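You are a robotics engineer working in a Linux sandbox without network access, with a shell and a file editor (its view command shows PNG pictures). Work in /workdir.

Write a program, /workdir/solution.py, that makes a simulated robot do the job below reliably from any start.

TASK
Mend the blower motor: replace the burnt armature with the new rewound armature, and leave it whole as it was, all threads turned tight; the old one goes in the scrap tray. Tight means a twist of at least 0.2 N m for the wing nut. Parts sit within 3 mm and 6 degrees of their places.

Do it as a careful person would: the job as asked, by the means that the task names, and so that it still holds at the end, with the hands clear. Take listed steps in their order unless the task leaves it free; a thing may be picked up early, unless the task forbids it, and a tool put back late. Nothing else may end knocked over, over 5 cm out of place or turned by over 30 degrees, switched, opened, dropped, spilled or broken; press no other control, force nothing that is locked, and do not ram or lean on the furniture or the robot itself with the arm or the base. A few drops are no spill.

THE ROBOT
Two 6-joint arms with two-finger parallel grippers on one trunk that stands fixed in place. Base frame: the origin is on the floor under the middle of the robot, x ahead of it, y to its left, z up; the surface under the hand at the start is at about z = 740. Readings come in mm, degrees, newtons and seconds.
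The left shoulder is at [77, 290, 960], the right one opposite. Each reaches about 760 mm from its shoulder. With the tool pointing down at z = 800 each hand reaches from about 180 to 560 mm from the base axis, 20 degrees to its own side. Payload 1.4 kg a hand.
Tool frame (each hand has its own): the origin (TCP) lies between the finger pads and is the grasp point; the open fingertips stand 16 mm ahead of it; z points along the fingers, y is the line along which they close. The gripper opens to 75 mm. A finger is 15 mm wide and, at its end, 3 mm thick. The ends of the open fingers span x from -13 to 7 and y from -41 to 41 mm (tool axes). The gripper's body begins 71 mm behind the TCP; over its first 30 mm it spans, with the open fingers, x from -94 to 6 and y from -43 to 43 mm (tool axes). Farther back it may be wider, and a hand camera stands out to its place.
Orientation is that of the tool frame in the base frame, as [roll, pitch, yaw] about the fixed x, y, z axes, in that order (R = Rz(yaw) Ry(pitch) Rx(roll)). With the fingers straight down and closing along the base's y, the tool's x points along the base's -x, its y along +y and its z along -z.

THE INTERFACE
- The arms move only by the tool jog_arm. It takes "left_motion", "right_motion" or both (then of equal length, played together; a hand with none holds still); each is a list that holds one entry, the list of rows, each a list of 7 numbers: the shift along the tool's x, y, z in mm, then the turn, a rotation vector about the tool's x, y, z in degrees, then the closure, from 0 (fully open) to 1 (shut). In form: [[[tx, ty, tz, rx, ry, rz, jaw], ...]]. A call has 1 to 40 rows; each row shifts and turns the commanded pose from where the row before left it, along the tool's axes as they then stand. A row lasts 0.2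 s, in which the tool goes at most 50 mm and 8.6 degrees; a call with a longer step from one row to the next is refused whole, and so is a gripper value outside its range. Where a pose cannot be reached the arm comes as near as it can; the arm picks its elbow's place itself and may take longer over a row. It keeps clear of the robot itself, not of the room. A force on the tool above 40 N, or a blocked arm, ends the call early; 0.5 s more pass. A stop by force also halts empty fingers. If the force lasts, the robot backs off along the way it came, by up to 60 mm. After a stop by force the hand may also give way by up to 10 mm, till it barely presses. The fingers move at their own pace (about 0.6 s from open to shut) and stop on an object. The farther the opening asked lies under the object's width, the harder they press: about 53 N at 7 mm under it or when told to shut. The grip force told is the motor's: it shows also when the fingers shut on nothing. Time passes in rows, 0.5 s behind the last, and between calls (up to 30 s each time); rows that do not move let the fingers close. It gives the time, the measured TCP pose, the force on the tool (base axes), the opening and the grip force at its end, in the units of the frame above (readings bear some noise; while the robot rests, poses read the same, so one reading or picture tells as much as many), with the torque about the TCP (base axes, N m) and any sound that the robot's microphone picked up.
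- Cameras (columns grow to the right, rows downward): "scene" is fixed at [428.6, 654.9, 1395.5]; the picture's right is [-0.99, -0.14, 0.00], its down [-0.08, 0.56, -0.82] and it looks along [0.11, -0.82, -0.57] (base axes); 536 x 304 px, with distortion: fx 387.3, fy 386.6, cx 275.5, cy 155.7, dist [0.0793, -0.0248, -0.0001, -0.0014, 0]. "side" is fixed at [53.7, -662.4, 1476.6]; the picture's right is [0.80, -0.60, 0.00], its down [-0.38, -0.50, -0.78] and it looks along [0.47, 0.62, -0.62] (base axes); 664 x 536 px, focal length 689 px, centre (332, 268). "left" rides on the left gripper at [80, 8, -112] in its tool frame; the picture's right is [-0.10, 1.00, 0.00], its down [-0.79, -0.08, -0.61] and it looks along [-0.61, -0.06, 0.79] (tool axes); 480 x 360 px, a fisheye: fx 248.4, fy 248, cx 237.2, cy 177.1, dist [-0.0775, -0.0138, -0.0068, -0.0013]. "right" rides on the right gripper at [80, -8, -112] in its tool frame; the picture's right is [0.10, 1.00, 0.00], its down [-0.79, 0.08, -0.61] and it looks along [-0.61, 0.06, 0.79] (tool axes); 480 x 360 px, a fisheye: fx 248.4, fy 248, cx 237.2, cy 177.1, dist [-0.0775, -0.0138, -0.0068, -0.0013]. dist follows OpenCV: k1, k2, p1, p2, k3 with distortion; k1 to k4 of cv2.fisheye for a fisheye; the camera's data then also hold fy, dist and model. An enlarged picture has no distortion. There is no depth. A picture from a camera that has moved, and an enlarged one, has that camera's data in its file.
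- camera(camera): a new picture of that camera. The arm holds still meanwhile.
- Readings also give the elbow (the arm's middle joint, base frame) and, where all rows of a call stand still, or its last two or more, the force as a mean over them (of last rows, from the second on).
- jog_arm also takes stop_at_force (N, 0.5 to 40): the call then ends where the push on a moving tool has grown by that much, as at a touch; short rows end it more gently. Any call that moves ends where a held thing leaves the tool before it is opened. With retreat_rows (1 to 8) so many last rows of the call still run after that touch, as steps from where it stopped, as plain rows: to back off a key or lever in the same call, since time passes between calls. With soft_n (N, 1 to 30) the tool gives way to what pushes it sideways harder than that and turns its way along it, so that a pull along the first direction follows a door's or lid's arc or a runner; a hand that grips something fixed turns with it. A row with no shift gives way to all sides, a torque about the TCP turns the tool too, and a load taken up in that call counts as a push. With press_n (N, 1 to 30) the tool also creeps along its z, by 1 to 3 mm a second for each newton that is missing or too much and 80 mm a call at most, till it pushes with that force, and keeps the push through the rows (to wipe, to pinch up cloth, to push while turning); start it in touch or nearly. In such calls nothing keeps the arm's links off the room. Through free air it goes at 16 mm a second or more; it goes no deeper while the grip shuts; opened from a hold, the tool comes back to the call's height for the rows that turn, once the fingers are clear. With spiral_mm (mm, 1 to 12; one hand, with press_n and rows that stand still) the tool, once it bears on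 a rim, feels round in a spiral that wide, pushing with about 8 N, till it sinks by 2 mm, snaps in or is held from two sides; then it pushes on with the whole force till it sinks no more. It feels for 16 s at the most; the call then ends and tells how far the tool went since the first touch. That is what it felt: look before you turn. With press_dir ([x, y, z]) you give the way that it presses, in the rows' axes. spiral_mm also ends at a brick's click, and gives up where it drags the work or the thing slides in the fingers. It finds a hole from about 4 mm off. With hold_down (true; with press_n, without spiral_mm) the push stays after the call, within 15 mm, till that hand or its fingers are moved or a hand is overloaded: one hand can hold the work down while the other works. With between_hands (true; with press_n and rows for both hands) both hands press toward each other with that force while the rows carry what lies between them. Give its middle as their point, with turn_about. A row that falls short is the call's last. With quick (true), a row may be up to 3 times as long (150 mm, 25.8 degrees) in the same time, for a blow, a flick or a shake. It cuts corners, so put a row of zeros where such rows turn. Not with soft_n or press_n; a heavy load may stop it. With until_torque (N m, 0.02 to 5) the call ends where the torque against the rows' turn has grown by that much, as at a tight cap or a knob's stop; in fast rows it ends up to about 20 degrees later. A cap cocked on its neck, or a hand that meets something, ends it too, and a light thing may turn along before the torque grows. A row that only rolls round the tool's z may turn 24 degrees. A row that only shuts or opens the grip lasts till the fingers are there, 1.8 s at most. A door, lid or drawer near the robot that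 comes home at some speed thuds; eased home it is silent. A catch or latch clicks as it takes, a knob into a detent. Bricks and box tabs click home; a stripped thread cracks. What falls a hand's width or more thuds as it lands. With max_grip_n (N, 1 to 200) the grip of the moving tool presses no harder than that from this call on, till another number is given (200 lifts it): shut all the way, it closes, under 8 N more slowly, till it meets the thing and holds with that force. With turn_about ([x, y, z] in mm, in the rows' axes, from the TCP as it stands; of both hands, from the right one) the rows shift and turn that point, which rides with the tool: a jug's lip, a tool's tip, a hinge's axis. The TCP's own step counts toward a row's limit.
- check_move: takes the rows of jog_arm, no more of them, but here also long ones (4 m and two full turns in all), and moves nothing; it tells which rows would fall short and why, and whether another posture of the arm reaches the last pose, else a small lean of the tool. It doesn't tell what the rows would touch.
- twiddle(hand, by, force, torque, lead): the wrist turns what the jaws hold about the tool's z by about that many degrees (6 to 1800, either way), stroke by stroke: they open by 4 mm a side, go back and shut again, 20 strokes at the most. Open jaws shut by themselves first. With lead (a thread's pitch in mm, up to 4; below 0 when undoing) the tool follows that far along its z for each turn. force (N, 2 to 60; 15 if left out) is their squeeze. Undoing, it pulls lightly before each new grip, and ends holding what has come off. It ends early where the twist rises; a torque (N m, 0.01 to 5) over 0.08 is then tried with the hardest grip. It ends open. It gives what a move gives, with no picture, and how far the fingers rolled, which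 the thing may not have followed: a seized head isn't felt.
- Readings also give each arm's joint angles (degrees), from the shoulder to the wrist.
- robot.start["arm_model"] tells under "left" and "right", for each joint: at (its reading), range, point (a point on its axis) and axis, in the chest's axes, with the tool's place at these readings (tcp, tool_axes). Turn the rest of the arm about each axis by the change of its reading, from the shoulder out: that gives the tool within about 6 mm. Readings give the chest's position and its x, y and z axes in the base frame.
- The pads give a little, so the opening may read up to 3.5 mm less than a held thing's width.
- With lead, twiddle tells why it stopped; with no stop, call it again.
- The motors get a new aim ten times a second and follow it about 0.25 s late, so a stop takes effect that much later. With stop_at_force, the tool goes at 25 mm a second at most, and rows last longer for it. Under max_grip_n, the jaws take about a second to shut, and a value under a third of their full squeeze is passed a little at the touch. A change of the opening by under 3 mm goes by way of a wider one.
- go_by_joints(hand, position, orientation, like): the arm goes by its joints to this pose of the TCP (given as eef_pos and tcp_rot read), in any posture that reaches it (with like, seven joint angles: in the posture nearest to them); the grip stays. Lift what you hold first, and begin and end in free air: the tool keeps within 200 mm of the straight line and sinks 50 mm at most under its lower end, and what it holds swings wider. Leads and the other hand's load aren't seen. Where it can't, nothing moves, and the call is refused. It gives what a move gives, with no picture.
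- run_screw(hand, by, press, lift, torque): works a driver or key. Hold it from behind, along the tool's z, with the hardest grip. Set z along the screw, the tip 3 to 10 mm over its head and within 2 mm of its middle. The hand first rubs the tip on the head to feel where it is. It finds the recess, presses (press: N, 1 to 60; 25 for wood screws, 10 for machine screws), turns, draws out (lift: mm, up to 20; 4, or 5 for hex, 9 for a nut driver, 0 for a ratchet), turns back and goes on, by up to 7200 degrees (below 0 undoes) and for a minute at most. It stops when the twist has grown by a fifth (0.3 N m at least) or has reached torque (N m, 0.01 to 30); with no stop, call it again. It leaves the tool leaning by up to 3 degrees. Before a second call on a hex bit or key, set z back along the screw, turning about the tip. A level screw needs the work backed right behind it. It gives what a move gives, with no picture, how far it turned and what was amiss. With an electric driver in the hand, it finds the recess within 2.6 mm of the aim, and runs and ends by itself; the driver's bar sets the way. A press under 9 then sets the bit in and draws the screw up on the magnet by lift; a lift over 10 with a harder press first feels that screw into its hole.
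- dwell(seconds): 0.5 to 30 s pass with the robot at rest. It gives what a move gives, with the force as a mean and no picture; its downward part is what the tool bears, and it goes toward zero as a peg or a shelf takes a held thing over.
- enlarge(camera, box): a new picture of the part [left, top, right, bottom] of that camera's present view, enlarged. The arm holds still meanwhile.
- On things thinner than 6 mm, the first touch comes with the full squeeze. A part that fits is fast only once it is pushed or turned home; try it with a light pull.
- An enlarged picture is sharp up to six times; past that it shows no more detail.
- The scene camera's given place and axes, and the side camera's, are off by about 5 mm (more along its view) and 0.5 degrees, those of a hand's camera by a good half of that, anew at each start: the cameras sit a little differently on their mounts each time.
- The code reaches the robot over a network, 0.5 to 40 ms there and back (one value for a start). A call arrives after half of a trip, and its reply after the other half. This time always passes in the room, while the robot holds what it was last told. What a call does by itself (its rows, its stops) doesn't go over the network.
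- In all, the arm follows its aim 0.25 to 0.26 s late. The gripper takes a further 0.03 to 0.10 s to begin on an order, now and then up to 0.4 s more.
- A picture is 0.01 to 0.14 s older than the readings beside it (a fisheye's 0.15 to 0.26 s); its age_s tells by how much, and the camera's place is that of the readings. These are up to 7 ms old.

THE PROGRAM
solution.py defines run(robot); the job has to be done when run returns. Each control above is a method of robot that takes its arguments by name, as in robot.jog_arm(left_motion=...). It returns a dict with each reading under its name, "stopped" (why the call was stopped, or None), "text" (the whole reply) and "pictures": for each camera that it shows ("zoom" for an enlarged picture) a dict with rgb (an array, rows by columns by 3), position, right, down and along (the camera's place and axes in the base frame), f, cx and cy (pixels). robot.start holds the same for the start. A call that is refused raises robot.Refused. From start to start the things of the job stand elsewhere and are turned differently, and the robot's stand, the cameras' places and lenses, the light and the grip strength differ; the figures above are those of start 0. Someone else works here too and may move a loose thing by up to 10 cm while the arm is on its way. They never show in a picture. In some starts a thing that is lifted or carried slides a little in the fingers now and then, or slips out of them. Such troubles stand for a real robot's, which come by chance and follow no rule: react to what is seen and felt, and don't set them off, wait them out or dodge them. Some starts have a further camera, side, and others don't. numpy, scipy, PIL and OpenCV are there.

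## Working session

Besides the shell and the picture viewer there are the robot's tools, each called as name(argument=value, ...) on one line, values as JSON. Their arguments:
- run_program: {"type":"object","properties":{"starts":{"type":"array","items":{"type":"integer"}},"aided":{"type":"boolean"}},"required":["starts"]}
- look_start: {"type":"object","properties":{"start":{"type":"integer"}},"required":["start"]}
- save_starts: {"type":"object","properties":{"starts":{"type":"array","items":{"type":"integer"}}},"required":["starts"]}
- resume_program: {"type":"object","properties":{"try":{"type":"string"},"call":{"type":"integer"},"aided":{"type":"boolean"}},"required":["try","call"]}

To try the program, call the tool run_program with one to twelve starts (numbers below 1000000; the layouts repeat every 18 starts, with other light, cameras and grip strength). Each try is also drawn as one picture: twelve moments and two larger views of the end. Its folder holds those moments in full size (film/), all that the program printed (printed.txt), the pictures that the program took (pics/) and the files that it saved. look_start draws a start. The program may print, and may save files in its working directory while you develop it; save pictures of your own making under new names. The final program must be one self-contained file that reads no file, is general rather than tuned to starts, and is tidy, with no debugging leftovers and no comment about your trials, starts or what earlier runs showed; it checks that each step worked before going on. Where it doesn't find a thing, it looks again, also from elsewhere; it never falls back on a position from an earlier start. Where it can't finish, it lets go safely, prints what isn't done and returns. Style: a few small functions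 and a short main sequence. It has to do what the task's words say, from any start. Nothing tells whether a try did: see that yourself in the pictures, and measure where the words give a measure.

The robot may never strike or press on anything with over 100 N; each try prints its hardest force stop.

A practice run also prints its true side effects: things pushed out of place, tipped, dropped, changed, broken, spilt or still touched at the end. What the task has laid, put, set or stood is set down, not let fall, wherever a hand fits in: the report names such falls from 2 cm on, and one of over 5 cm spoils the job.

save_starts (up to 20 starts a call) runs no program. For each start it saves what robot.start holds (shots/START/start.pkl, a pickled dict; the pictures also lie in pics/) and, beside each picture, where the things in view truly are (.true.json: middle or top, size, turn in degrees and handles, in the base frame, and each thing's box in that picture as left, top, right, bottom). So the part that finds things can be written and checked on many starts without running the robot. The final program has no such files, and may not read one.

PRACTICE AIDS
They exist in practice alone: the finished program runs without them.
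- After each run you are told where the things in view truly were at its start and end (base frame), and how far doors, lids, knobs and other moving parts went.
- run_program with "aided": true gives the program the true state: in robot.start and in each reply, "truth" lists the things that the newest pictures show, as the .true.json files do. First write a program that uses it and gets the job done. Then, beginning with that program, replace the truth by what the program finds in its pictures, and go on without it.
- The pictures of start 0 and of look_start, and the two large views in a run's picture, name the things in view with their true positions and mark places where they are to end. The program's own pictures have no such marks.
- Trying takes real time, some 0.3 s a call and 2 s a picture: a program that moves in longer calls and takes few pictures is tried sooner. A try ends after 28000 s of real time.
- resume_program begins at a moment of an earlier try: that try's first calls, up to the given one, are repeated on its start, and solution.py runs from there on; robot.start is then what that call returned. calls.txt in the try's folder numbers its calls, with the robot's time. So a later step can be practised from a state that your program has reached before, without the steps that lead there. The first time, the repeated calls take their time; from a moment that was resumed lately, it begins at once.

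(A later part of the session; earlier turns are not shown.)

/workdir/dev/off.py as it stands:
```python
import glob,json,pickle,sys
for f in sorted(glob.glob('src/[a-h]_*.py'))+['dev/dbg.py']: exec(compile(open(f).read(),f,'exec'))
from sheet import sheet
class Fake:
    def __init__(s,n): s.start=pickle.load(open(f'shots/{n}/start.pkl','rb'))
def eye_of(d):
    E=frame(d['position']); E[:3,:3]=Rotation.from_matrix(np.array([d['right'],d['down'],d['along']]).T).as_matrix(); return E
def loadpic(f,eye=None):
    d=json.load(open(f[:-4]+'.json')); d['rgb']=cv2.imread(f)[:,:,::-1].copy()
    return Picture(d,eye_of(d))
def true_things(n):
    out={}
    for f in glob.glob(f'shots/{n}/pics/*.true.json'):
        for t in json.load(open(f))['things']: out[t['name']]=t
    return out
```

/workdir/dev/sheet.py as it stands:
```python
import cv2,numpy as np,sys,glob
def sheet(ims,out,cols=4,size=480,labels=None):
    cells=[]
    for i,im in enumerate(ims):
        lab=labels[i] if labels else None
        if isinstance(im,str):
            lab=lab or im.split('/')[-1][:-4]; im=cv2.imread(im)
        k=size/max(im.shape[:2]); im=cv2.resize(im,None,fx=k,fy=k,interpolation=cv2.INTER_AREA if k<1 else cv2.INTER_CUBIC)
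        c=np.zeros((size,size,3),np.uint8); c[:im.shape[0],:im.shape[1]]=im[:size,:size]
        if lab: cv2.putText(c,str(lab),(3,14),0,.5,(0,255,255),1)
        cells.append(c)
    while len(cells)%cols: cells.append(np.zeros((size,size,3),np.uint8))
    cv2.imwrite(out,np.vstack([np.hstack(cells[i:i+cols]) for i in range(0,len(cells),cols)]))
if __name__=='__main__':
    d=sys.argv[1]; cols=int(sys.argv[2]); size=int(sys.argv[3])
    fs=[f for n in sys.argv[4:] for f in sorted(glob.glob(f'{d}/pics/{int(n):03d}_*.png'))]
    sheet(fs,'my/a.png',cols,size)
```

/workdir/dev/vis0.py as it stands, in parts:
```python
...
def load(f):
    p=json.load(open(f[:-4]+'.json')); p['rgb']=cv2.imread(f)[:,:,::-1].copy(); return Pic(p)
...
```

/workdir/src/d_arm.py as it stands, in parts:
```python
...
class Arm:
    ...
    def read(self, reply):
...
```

run_program(starts=[0,1,2,3,4,5,6,7,8,9,10,11])

```text
start 0: the program ran to its end; ended at 22 s after 19 calls; force stops 0; side effects: none; picture: runs/019_start0/film.png
truly, at the start (base frame, mm): rewound armature middle [634.0, 115.0, 796.0], turned 174.0 degrees; brush bridge middle [497.0, 70.0, 831.0], turned -90.0 degrees; wing nut middle [497.0, 116.0, 848.0], turned -90.0 degrees; wing nut middle [497.0, 24.0, 848.0], turned -90.0 degrees; burnt armature middle [497.0, 70.0, 806.0], turned -90.0 degrees; scrap top [515.0, -350.0, 744.0], turned -90.0 degrees
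truly, at the end (base frame, mm): rewound armature middle [634.0, 115.0, 796.0], turned 174.0 degrees; brush bridge middle [497.0, 70.0, 831.0], turned -90.0 degrees; wing nut middle [497.0, 116.0, 848.0], turned -90.0 degrees; wing nut middle [497.0, 24.0, 848.0], turned -90.0 degrees; burnt armature middle [497.0, 70.0, 806.0], turned -90.0 degrees; scrap top [515.0, -350.0, 744.0], turned -90.0 degrees; scrap tray middle [515.0, -350.0, 755.0], turned -90.0 degrees

start 1: the program ran to its end; ended at 24 s after 20 calls; force stops 0; side effects: none; picture: runs/019_start1/film.png
truly, at the start (base frame, mm): rewound armature middle [447.0, 308.0, 796.0], turned -38.0 degrees; brush bridge middle [547.0, 220.0, 831.0], turned -90.0 degrees; wing nut middle [547.0, 266.0, 848.0], turned -90.0 degrees; wing nut middle [547.0, 174.0, 848.0], turned -90.0 degrees; burnt armature middle [547.0, 220.0, 806.0], turned -90.0 degrees; scrap top [565.0, -200.0, 744.0], turned -90.0 degrees; scrap tray middle [565.0, -200.0, 755.0], turned -90.0 degrees
truly, at the end (base frame, mm): rewound armature middle [447.0, 308.0, 796.0], turned -38.0 degrees; brush bridge middle [547.0, 220.0, 831.0], turned -90.0 degrees; wing nut middle [547.0, 266.0, 848.0], turned -90.0 degrees; wing nut middle [547.0, 174.0, 848.0], turned -90.0 degrees; burnt armature middle [547.0, 220.0, 806.0], turned -90.0 degrees; scrap top [565.0, -200.0, 744.0], turned -90.0 degrees

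start 2: the program ran to its end; ended at 22 s after 19 calls; force stops 0; side effects: none; picture: runs/019_start2/film.png
truly, at the start (base frame, mm): rewound armature middle [583.0, 224.0, 796.0], turned 44.0 degrees; brush bridge middle [497.0, 70.0, 831.0], turned -90.0 degrees; wing nut middle [497.0, 116.0, 848.0], turned -90.0 degrees; wing nut middle [497.0, 24.0, 848.0], turned -90.0 degrees; burnt armature middle [497.0, 70.0, 806.0], turned -90.0 degrees; scrap top [515.0, -350.0, 744.0], turned -90.0 degrees; scrap tray middle [515.0, -350.0, 755.0], turned -90.0 degrees
truly, at the end (base frame, mm): rewound armature middle [583.0, 224.0, 796.0], turned 44.0 degrees; brush bridge middle [497.0, 70.0, 831.0], turned -90.0 degrees; wing nut middle [497.0, 116.0, 848.0], turned -90.0 degrees; wing nut middle [497.0, 24.0, 848.0], turned -90.0 degrees; burnt armature middle [497.0, 70.0, 806.0], turned -90.0 degrees; scrap top [515.0, -350.0, 744.0], turned -90.0 degrees; scrap tray middle [515.0, -350.0, 755.0], turned -90.0 degrees

start 3: the program ran to its end; ended at 22 s after 19 calls; force stops 0; side effects: none; picture: runs/019_start3/film.png
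truly, at the start (base frame, mm): rewound armature middle [549.0, 120.0, 796.0], turned 142.0 degrees; brush bridge middle [447.0, 170.0, 831.0], turned -90.0 degrees; wing nut middle [447.0, 216.0, 848.0], turned -90.0 degrees; wing nut middle [447.0, 124.0, 848.0], turned -90.0 degrees; burnt armature middle [447.0, 170.0, 806.0], turned -90.0 degrees; scrap top [465.0, -250.0, 744.0], turned -90.0 degrees; scrap tray middle [465.0, -250.0, 755.0], turned -90.0 degrees
truly, at the end (base frame, mm): rewound armature middle [549.0, 120.0, 796.0], turned 142.0 degrees; brush bridge middle [447.0, 170.0, 831.0], turned -90.0 degrees; wing nut middle [447.0, 216.0, 848.0], turned -90.0 degrees; wing nut middle [447.0, 124.0, 848.0], turned -90.0 degrees; burnt armature middle [447.0, 170.0, 806.0], turned -90.0 degrees; scrap top [465.0, -250.0, 744.0], turned -90.0 degrees; scrap tray middle [465.0, -250.0, 755.0], turned -90.0 degrees

start 4: the program ran to its end; ended at 22 s after 19 calls; force stops 0; side effects: none; picture: runs/019_start4/film.png
truly, at the start (base frame, mm): rewound armature middle [591.0, 6.0, 796.0], turned -89.0 degrees; brush bridge middle [497.0, 70.0, 831.0], turned -90.0 degrees; wing nut middle [497.0, 116.0, 848.0], turned -90.0 degrees; wing nut middle [497.0, 24.0, 848.0], turned -90.0 degrees; burnt armature middle [497.0, 70.0, 806.0], turned -90.0 degrees; scrap top [515.0, -350.0, 744.0], turned -90.0 degrees
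truly, at the end (base frame, mm): rewound armature middle [591.0, 6.0, 796.0], turned -89.0 degrees; brush bridge middle [497.0, 70.0, 831.0], turned -90.0 degrees; wing nut middle [497.0, 116.0, 848.0], turned -90.0 degrees; wing nut middle [497.0, 24.0, 848.0], turned -90.0 degrees; burnt armature middle [497.0, 70.0, 806.0], turned -90.0 degrees; scrap top [515.0, -350.0, 744.0], turned -90.0 degrees; scrap tray middle [515.0, -350.0, 755.0], turned -90.0 degrees

start 5: the program ran to its end; ended at 22 s after 19 calls; force stops 0; side effects: none; picture: runs/019_start5/film.png
truly, at the start (base frame, mm): rewound armature middle [528.0, 308.0, 796.0], turned -10.0 degrees; brush bridge middle [497.0, 170.0, 831.0], turned -90.0 degrees; wing nut middle [497.0, 216.0, 848.0], turned -90.0 degrees; wing nut middle [497.0, 124.0, 848.0], turned -90.0 degrees; burnt armature middle [497.0, 170.0, 806.0], turned -90.0 degrees; scrap top [515.0, -250.0, 744.0], turned -90.0 degrees; scrap tray middle [515.0, -250.0, 755.0], turned -90.0 degrees; leaflet middle [721.0, 201.0, 873.0], turned -104.0 degrees
truly, at the end (base frame, mm): rewound armature middle [528.0, 308.0, 796.0], turned -10.0 degrees; brush bridge middle [497.0, 170.0, 831.0], turned -90.0 degrees; wing nut middle [497.0, 216.0, 848.0], turned -90.0 degrees; wing nut middle [497.0, 124.0, 848.0], turned -90.0 degrees; burnt armature middle [497.0, 170.0, 806.0], turned -90.0 degrees; scrap top [515.0, -250.0, 744.0], turned -90.0 degrees; scrap tray middle [515.0, -250.0, 755.0], turned -90.0 degrees

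start 6: the program ran to its end; ended at 22 s after 19 calls; force stops 0; side effects: none; picture: runs/019_start6/film.png
truly, at the start (base frame, mm): rewound armature middle [515.0, 36.0, 796.0], turned -153.0 degrees; brush bridge middle [497.0, 170.0, 831.0], turned -90.0 degrees; wing nut middle [497.0, 216.0, 848.0], turned -90.0 degrees; wing nut middle [497.0, 124.0, 848.0], turned -90.0 degrees; burnt armature middle [497.0, 170.0, 806.0], turned -90.0 degrees; scrap top [515.0, -250.0, 744.0], turned -90.0 degrees; scrap tray middle [515.0, -250.0, 755.0], turned -90.0 degrees
truly, at the end (base frame, mm): rewound armature middle [515.0, 36.0, 796.0], turned -153.0 degrees; brush bridge middle [497.0, 170.0, 831.0], turned -90.0 degrees; wing nut middle [497.0, 216.0, 848.0], turned -90.0 degrees; wing nut middle [497.0, 124.0, 848.0], turned -90.0 degrees; burnt armature middle [497.0, 170.0, 806.0], turned -90.0 degrees; scrap top [515.0, -250.0, 744.0], turned -90.0 degrees; scrap tray middle [515.0, -250.0, 755.0], turned -90.0 degrees

start 7: the program ran to its end; ended at 22 s after 19 calls; force stops 0; side effects: none; picture: runs/019_start7/film.png
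truly, at the start (base frame, mm): rewound armature middle [552.0, -124.0, 796.0], turned 157.0 degrees; brush bridge middle [497.0, 120.0, 831.0], turned -90.0 degrees; wing nut middle [497.0, 166.0, 848.0], turned -90.0 degrees; wing nut middle [497.0, 74.0, 848.0], turned -90.0 degrees; burnt armature middle [497.0, 120.0, 806.0], turned -90.0 degrees; scrap top [515.0, -300.0, 744.0], turned -90.0 degrees; scrap tray middle [515.0, -300.0, 755.0], turned -90.0 degrees
truly, at the end (base frame, mm): rewound armature middle [552.0, -124.0, 796.0], turned 157.0 degrees; brush bridge middle [497.0, 120.0, 831.0], turned -90.0 degrees; wing nut middle [497.0, 166.0, 848.0], turned -90.0 degrees; wing nut middle [497.0, 74.0, 848.0], turned -90.0 degrees; burnt armature middle [497.0, 120.0, 806.0], turned -90.0 degrees; scrap top [515.0, -300.0, 744.0], turned -90.0 degrees; scrap tray middle [515.0, -300.0, 755.0], turned -90.0 degrees

start 8: the program ran to its end; ended at 22 s after 19 calls; force stops 0; side effects: none; picture: runs/019_start8/film.png
truly, at the start (base frame, mm): rewound armature middle [619.0, 113.0, 796.0], turned -133.0 degrees; brush bridge middle [497.0, 270.0, 831.0], turned -90.0 degrees; wing nut middle [497.0, 316.0, 848.0], turned -90.0 degrees; wing nut middle [497.0, 224.0, 848.0], turned -90.0 degrees; burnt armature middle [497.0, 270.0, 806.0], turned -90.0 degrees; scrap top [515.0, -150.0, 744.0], turned -90.0 degrees; scrap tray middle [515.0, -150.0, 755.0], turned -90.0 degrees
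truly, at the end (base frame, mm): rewound armature middle [619.0, 113.0, 796.0], turned -133.0 degrees; brush bridge middle [497.0, 270.0, 831.0], turned -90.0 degrees; wing nut middle [497.0, 316.0, 848.0], turned -90.0 degrees; wing nut middle [497.0, 224.0, 848.0], turned -90.0 degrees; burnt armature middle [497.0, 270.0, 806.0], turned -90.0 degrees; scrap top [515.0, -150.0, 744.0], turned -90.0 degrees

start 9: the program ran to its end; ended at 22 s after 19 calls; force stops 0; side effects: none; picture: runs/019_start9/film.png
truly, at the start (base frame, mm): rewound armature middle [517.0, -97.0, 804.0], turned -147.0 degrees; brush bridge middle [497.0, 120.0, 831.0], turned -90.0 degrees; wing nut middle [497.0, 166.0, 848.0], turned -90.0 degrees; wing nut middle [497.0, 74.0, 848.0], turned -90.0 degrees; burnt armature middle [497.0, 120.0, 806.0], turned -90.0 degrees; scrap top [515.0, -300.0, 744.0], turned -90.0 degrees; scrap tray middle [515.0, -300.0, 755.0], turned -90.0 degrees
truly, at the end (base frame, mm): rewound armature middle [517.0, -97.0, 804.0], turned -147.0 degrees; brush bridge middle [497.0, 120.0, 831.0], turned -90.0 degrees; wing nut middle [497.0, 166.0, 848.0], turned -90.0 degrees; wing nut middle [497.0, 74.0, 848.0], turned -90.0 degrees; burnt armature middle [497.0, 120.0, 806.0], turned -90.0 degrees; scrap top [515.0, -300.0, 744.0], turned -90.0 degrees; scrap tray middle [515.0, -300.0, 755.0], turned -90.0 degrees

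start 10: the program ran to its end; ended at 22 s after 19 calls; force stops 0; side effects: none; picture: runs/019_start10/film.png
truly, at the start (base frame, mm): rewound armature middle [425.0, 126.0, 796.0], turned -35.0 degrees; brush bridge middle [497.0, 220.0, 831.0], turned -90.0 degrees; wing nut middle [497.0, 266.0, 848.0], turned -90.0 degrees; wing nut middle [497.0, 174.0, 848.0], turned -90.0 degrees; burnt armature middle [497.0, 220.0, 806.0], turned -90.0 degrees; scrap top [515.0, -200.0, 744.0], turned -90.0 degrees; scrap tray middle [515.0, -200.0, 755.0], turned -90.0 degrees
truly, at the end (base frame, mm): rewound armature middle [425.0, 126.0, 796.0], turned -35.0 degrees; brush bridge middle [497.0, 220.0, 831.0], turned -90.0 degrees; wing nut middle [497.0, 266.0, 848.0], turned -90.0 degrees; wing nut middle [497.0, 174.0, 848.0], turned -90.0 degrees; burnt armature middle [497.0, 220.0, 806.0], turned -90.0 degrees; scrap top [515.0, -200.0, 744.0], turned -90.0 degrees

start 11: the program ran to its end; ended at 24 s after 20 calls; force stops 0; side effects: none; picture: runs/019_start11/film.png
truly, at the start (base frame, mm): rewound armature middle [582.0, 69.0, 796.0], turned 36.0 degrees; brush bridge middle [447.0, 270.0, 831.0], turned -90.0 degrees; wing nut middle [447.0, 316.0, 848.0], turned -90.0 degrees; wing nut middle [447.0, 224.0, 848.0], turned -90.0 degrees; burnt armature middle [447.0, 270.0, 806.0], turned -90.0 degrees; scrap top [465.0, -150.0, 744.0], turned -90.0 degrees; scrap tray middle [465.0, -150.0, 755.0], turned -90.0 degrees
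truly, at the end (base frame, mm): rewound armature middle [582.0, 69.0, 796.0], turned 36.0 degrees; brush bridge middle [447.0, 270.0, 831.0], turned -90.0 degrees; wing nut middle [447.0, 316.0, 848.0], turned -90.0 degrees; wing nut middle [447.0, 224.0, 848.0], turned -90.0 degrees; burnt armature middle [447.0, 270.0, 806.0], turned -90.0 degrees; scrap top [465.0, -150.0, 744.0], turned -90.0 degrees
```

```bash
cd /workdir && ls runs/019_start1/pics runs/019_start0/pics | tr '\n' ' ' && PYTHONPATH=$PYTHONPATH:dev python3 -c "
exec(open('dev/off.py').read())
ims=[]
for n in range(12):
    fs=sorted(glob.glob(f'runs/019_start{n}/pics/*_scene.png')); im=cv2.imread(fs[-1]); ims.append(cv2.resize(im,(560,int(560*im.shape[0]/im.shape[1]))))
    d=json.load(open(fs[-1][:-4]+'.json')); print(n,d['position'],im.shape)
h=max(i.shape[0] for i in ims)
ims=[np.pad(i,((0,h-i.shape[0]),(0,0),(0,0))) for i in ims]
cv2.imwrite('my/a.png',np.vstack([np.hstack(ims[i:i+3]) for i in range(0,12,3)]))
sheet([sorted(glob.glob(f'runs/019_start{n}/pics/*_zoom.png'))[0] for n in (0,3,5,7,9,2)],'my/b.png',3,560)
"
```

```text
runs/019_start0/pics: 000_left.json 000_left.png 000_right.json 000_right.png 000_scene.json 000_scene.png 000_side.json 000_side.png 001_zoom.json 001_zoom.png 005_scene.json 005_scene.png 006_zoom.json 006_zoom.png 007_zoom.json 007_zoom.png 008_zoom.json 008_zoom.png 009_side.json 009_side.png 010_zoom.json 010_zoom.png 011_zoom.json 011_zoom.png 012_zoom.json 012_zoom.png 014_zoom.json 014_zoom.png 015_zoom.json 015_zoom.png 019_zoom.json 019_zoom.png 020_zoom.json 020_zoom.png  runs/019_start1/pics: 000_left.json 000_left.png 000_right.json 000_right.png 000_scene.json 000_scene.png 000_side.json 000_side.png 001_zoom.json 001_zoom.png 006_scene.json 006_scene.png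 007_zoom.json 007_zoom.png 008_zoom.json 008_zoom.png 009_zoom.json 009_zoom.png 010_side.json 010_side.png 011_zoom.json 011_zoom.png 012_zoom.json 012_zoom.png 013_zoom.json 013_zoom.png 015_zoom.json 015_zoom.png 016_zoom.json 016_zoom.png 020_zoom.json 020_zoom.png 021_zoom.json 021_zoom.png 0 [428.6, 654.9, 1395.5] (304, 536, 3)
1 [-399.9, -837.7, 2005.7] (304, 536, 3)
2 [-1.0, -881.7, 1733.7] (304, 536, 3)
3 [314.7, -680.6, 1422.3] (304, 536, 3)
4 [-26.4, -683.4, 1902.0] (304, 536, 3)
5 [236.5, 839.4, 1842.0] (304, 536, 3)
6 [297.0, 817.5, 1502.3] (304, 536, 3)
7 [61.1, 593.6, 1610.7] (304, 536, 3)
8 [267.1, -456.9, 1522.8] (304, 536, 3)
9 [322.0, -733.1, 1435.1] (304, 536, 3)
10 [354.9, -601.3, 1562.3] (304, 536, 3)
11 [-33.9, -820.9, 2227.8] (304, 536, 3)
```

View /workdir/my/a.png

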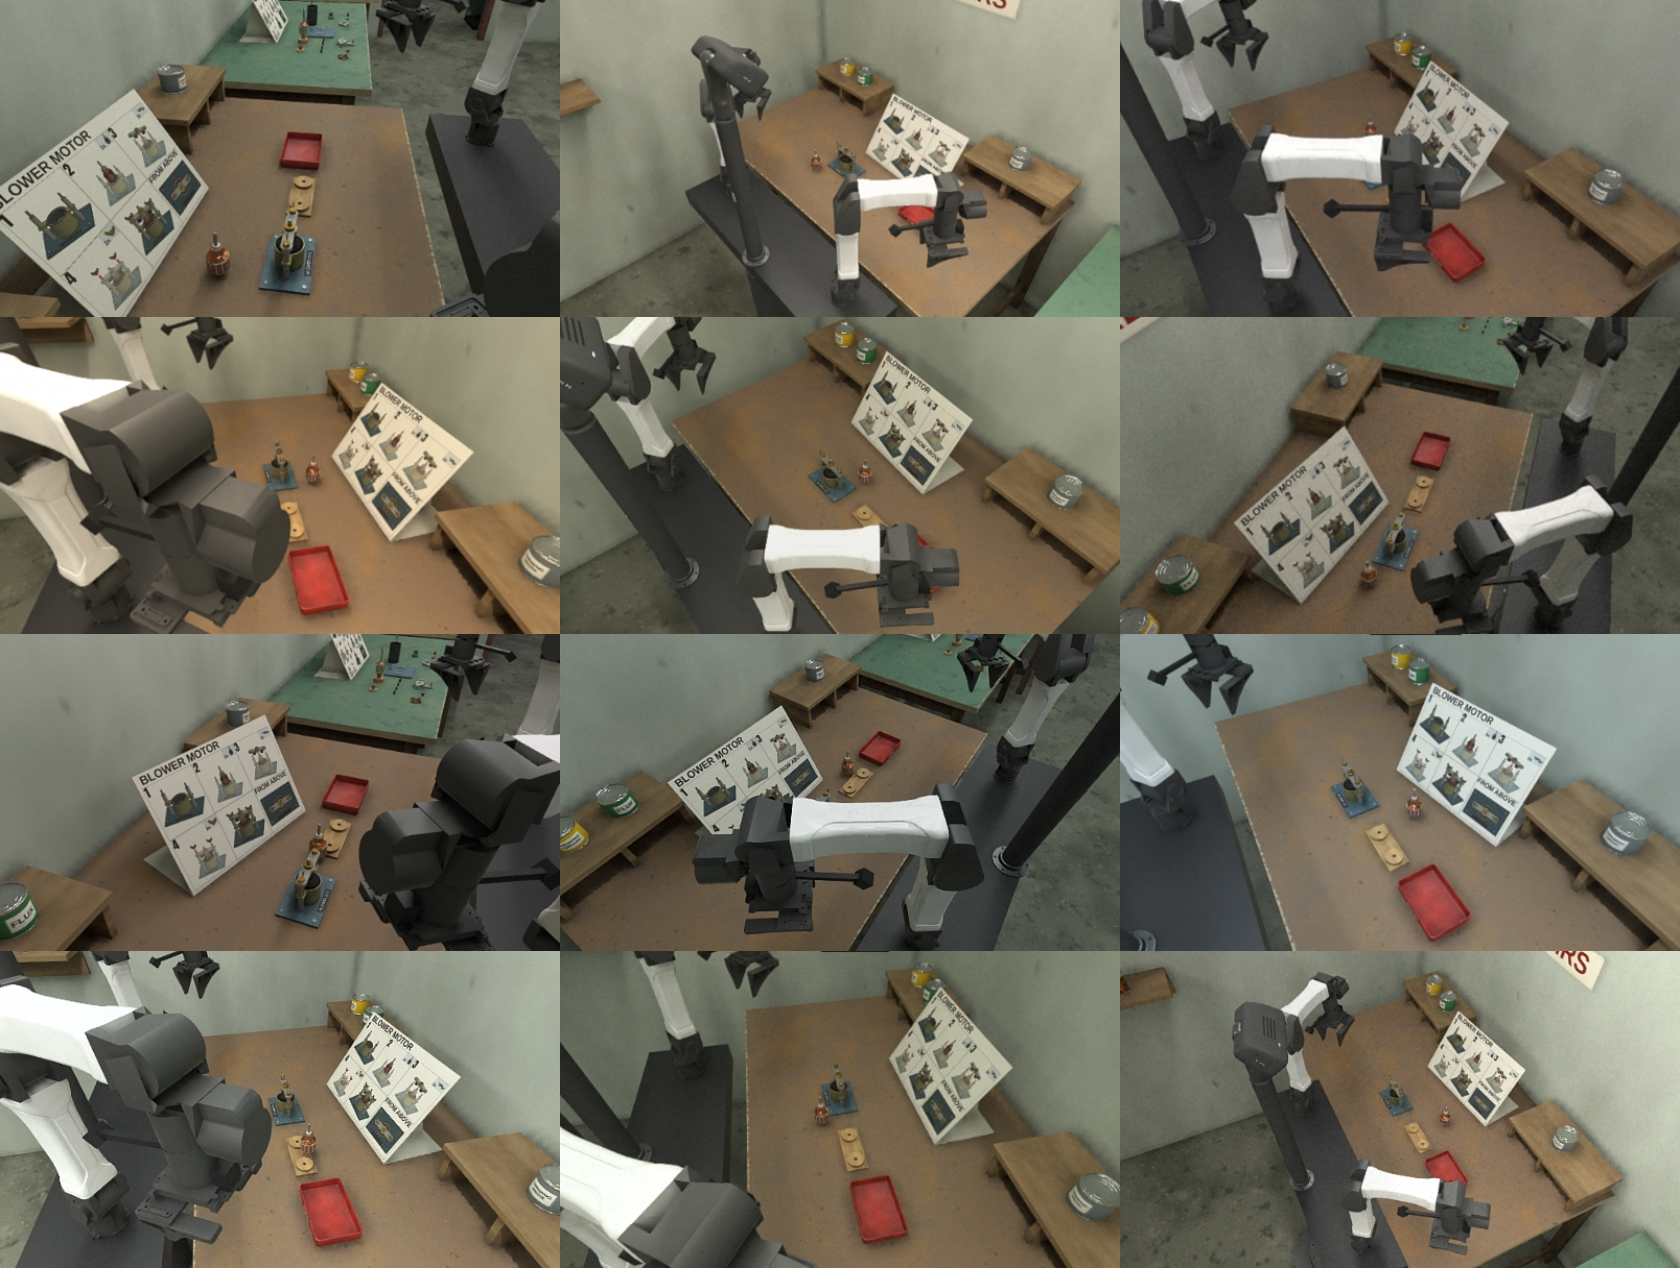

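```bash
cd /workdir && PYTHONPATH=$PYTHONPATH:dev python3 -c "
exec(open('dev/off.py').read())
sheet([f for n in (0,1,9) for f in sorted(glob.glob(f'runs/019_start{n}/pics/*_zoom.png'))[-4:]],'my/a.png',4,420)
"
```

```text
(no output)
```

View /workdir/my/a.png

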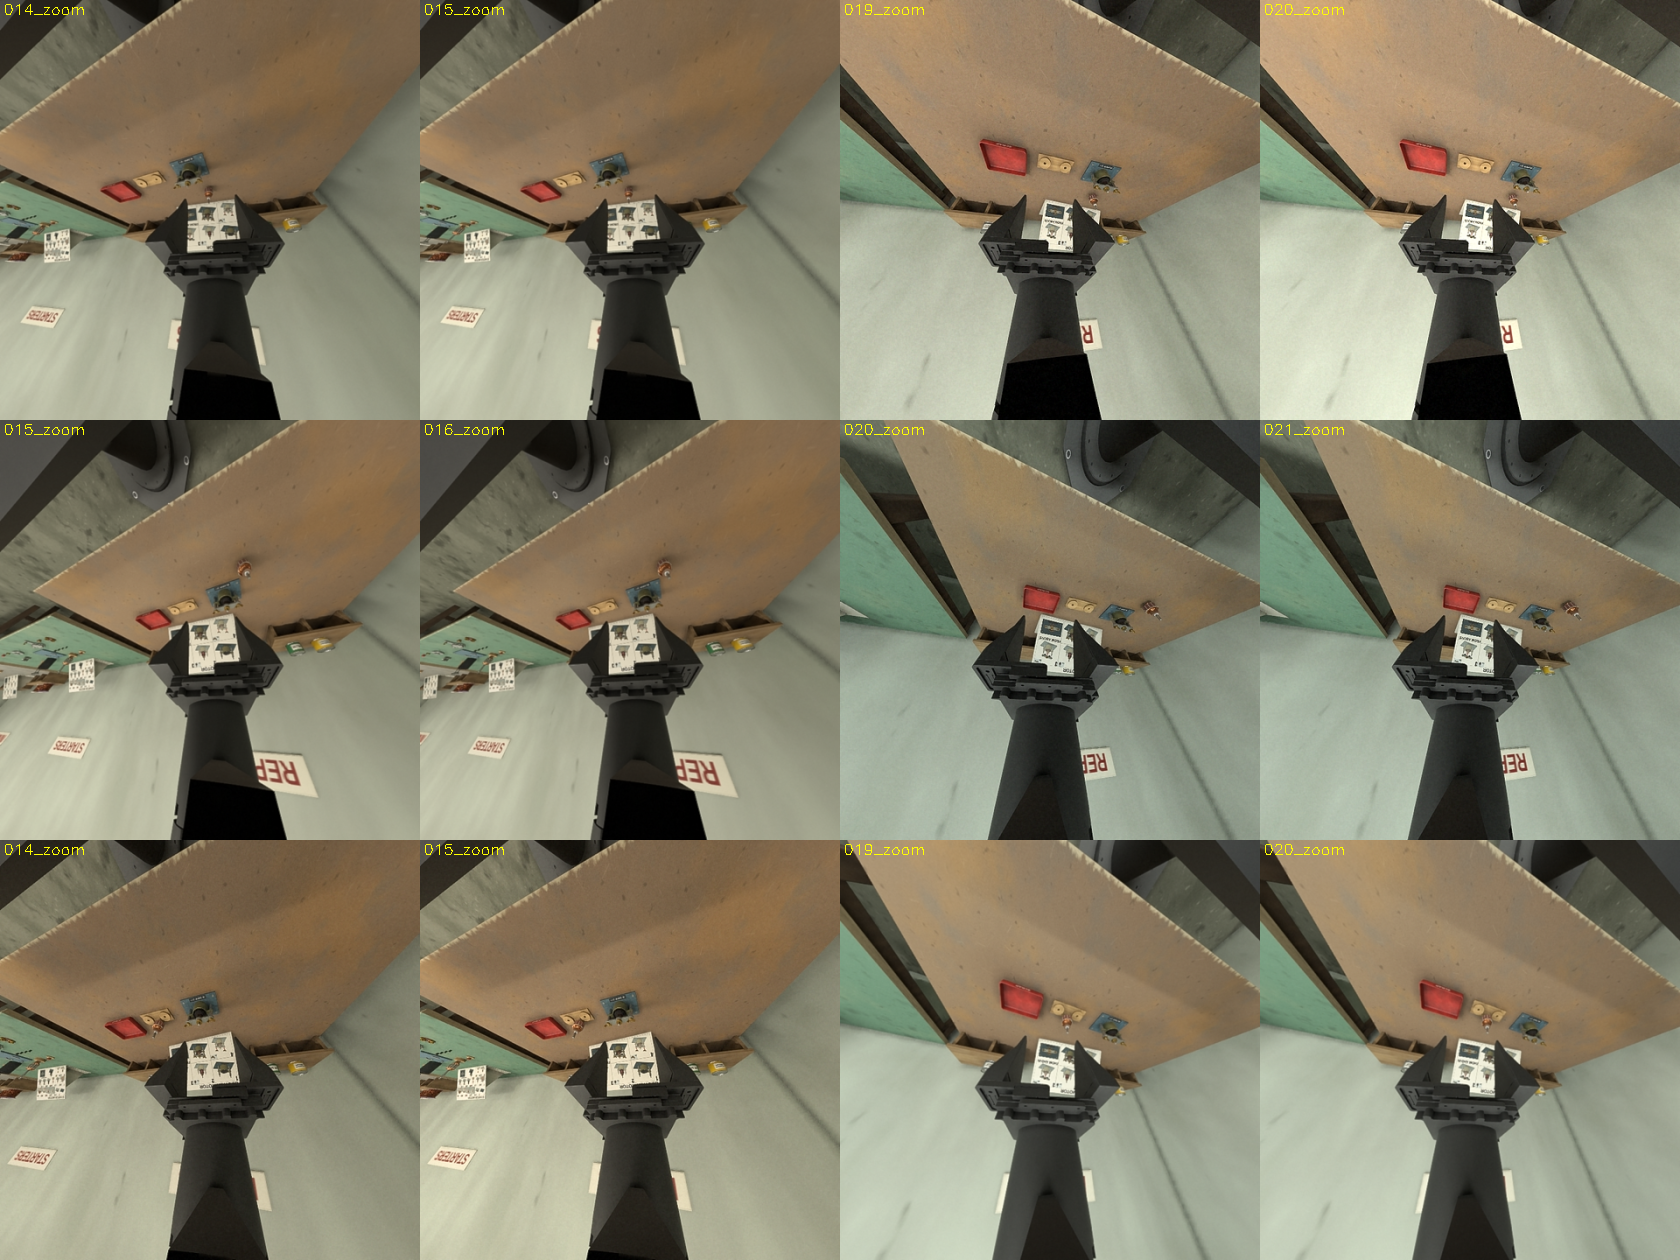

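```bash
cd /workdir && PYTHONPATH=$PYTHONPATH:dev python3 -c "
exec(open('dev/off.py').read())
def calls(run):
    f=open(f'runs/{run}/calls.pkl','rb'); out=[]
    while 1:
        try: out.append(pickle.load(f))
        except EOFError: return out
for run in ('019_start0','018_start0'):
  lens=Fake(0).start['pictures']
  for i,(n,kw,r) in enumerate(calls(run)[:21]):
    if n=='enlarge':
        f=f'runs/{run}/pics/{i+1:03d}_zoom.png'; d=json.load(open(f[:-4]+'.json')); im=cv2.imread(f); L=lens[kw['camera']]
        b=np.array(kw['box'],float).reshape(2,2); c=np.array([(x,y) for x in b[:,0] for y in b[:,1]]+[b.mean(0)])
        K=np.array([[L['f'],0,L['cx']],[0,L.get('fy',L['f']),L['cy']],[0,0,1]])
        u=cv2.fisheye.undistortPoints(c[None],K,np.array(L['dist']))[0] if L.get('model')=='fisheye' else (c-K[:2,2])/L['f']
        print(kw,im.shape[:2],round(d['f']),round(d['cx']),round(d['cy']),(u*d['f']+[d['cx'],d['cy']]).round().astype(int).tolist())
"
```

```text
{'camera': 'scene', 'box': [314, 0, 536, 221]} (306, 536) 541 157 215 [[211, -2], [211, 306], [521, -2], [521, 306], [366, 152]]Traceback (most recent call last):
  File "<string>", line 12, in <module>
    f=f'runs/{run}/pics/{i+1:03d}_zoom.png'; d=json.load(open(f[:-4]+'.json')); im=cv2.imread(f); L=lens[kw['camera']]
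                                                         ~~~~^^^^^^^^^^^^^^^^
FileNotFoundError: [Errno 2] No such file or directory: 'runs/019_start0/pics/005_zoom.json'
```

```bash
cd /workdir && cat >> dev/off.py <<'E'
def calls(run):
    f=open(f'runs/{run}/calls.pkl','rb'); out=[]
    while 1:
        try: out.append(pickle.load(f))
        except EOFError: return out
E
PYTHONPATH=$PYTHONPATH:dev python3 -c "
exec(open('dev/off.py').read())
for run in ('019_start0','018_start0'):
  lens=Fake(0).start['pictures']
  for f,(n,kw,r) in list(zip(sorted(glob.glob(f'runs/{run}/pics/*zoom.png')),[c for c in calls(run) if c[0]=='enlarge']))[:11 if run<'0190' or 1 else 4]:
        d=json.load(open(f[:-4]+'.json')); im=cv2.imread(f); L=lens[kw['camera']]
        b=np.array(kw['box'],float).reshape(2,2); c=np.array([(x,y) for x in b[:,0] for y in b[:,1]]+[b.mean(0)])
        K=np.array([[L['f'],0,L['cx']],[0,L.get('fy',L['f']),L['cy']],[0,0,1]])
        u=cv2.fisheye.undistortPoints(c[None],K,np.array(L['dist']))[0] if L.get('model')=='fisheye' else (c-K[:2,2])/L['f']
        print(kw,im.shape[:2],round(d['f']),round(d['cx']),round(d['cy']),(u*d['f']+[d['cx'],d['cy']]).round().astype(int).tolist())
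"; head -12 runs/019_start0/calls.txt | cut -c1-150
```

```text
{'camera': 'scene', 'box': [314, 0, 536, 221]} (306, 536) 541 157 215 [[211, -2], [211, 306], [521, -2], [521, 306], [366, 152]]
{'camera': 'scene', 'box': [200, 100, 393, 213]} (306, 536) 1050 211 151 [[7, 0], [7, 306], [530, 0], [530, 306], [268, 153]]
{'camera': 'scene', 'box': [153, 148, 412, 304]} (306, 536) 766 254 15 [[12, 0], [12, 309], [524, 0], [524, 309], [268, 154]]
{'camera': 'scene', 'box': [58, 223, 453, 304]} (306, 536) 536 294 92 [[-8, 185], [-8, 297], [540, 185], [540, 297], [266, 241]]
{'camera': 'side', 'box': [179, 260, 664, 536]} (536, 664) 943 210 169 [[0, 158], [0, 536], [664, 158], [664, 536], [332, 347]]
{'camera': 'side', 'box': [89, 181, 512, 502]} (536, 664) 1081 381 153 [[0, 16], [0, 520], [664, 16], [664, 520], [332, 268]]
{'camera': 'side', 'box': [26, 122, 380, 357]} (536, 664) 1292 574 322 [[0, 48], [0, 488], [664, 48], [664, 488], [332, 268]]
{'camera': 'left', 'box': [0, 0, 260, 260]} (480, 480) 112 240 240 [[-111899760, -111899760], [-66, 347], [253, 135], [251, 279], [186, 216]]
{'camera': 'left', 'box': [220, 0, 480, 260]} (480, 480) 112 240 240 [[230, 135], [232, 279], [-111899760, -111899760], [-111899760, -111899760], [297, 216]]
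{'camera': 'right', 'box': [0, 0, 260, 260]} (480, 480) 112 240 240 [[-111899760, -111899760], [-66, 347], [253, 135], [251, 279], [186, 216]]
{'camera': 'right', 'box': [220, 0, 480, 260]} (480, 480) 112 240 240 [[230, 135], [232, 279], [-111899760, -111899760], [-111899760, -111899760], [297, 216]]
{'camera': 'left', 'box': [131, 79, 345, 294]} (480, 480) 455 238 215 [[9, 3], [0, 477], [471, 2], [480, 478], [239, 232]]
{'camera': 'left', 'box': [159, 0, 329, 170]} (480, 480) 475 218 494 [[7, 15], [61, 479], [473, 0], [404, 479], [231, 306]]
{'camera': 'left', 'box': [169, 0, 378, 209]} (480, 480) 338 134 429 [[5, 95], [37, 474], [474, 0], [359, 480], [185, 325]]
{'camera': 'left', 'box': [184, 0, 386, 202]} (480, 480) 329 103 440 [[7, 123], [31, 474], [472, 0], [338, 480], [170, 334]]
{'camera': 'left', 'box': [193, 0, 384, 191]} (480, 480) 346 92 457 [[10, 126], [29, 477], [470, 0], [334, 480], [168, 335]]
{'camera': 'left', 'box': [189, 0, 379, 190]} (480, 480) 359 104 458 [[10, 114], [33, 477], [470, 0], [343, 480], [176, 331]]
{'camera': 'left', 'box': [190, 0, 382, 192]} (480, 480) 350 99 455 [[9, 120], [31, 476], [470, 0], [339, 480], [172, 333]]
{'camera': 'left', 'box': [192, 0, 380, 188]} (480, 480) 359 98 461 [[10, 118], [32, 477], [470, 0], [340, 480], [173, 333]]
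{'camera': 'left', 'box': [193, 0, 380, 187]} (480, 480) 360 96 463 [[11, 119], [31, 477], [469, 0], [339, 480], [173, 333]]
{'camera': 'left', 'box': [192, 0, 379, 187]} (480, 480) 363 99 463 [[10, 116], [32, 478], [469, 0], [341, 480], [174, 332]]
{'camera': 'left', 'box': [193, 0, 379, 186]} (480, 480) 364 97 464 [[11, 117], [32, 478], [469, 0], [340, 480], [174, 332]]
1 0.1 s enlarge
2 3.6 s jog_arm
3 7.2 s jog_arm
4 7.2 s camera
5 7.2 s enlarge
6 7.2 s enlarge
7 7.2 s enlarge
8 7.3 s camera
9 7.3 s enlarge
10 7.3 s enlarge
11 7.3 s enlarge
12 10.9 s jog_arm
```

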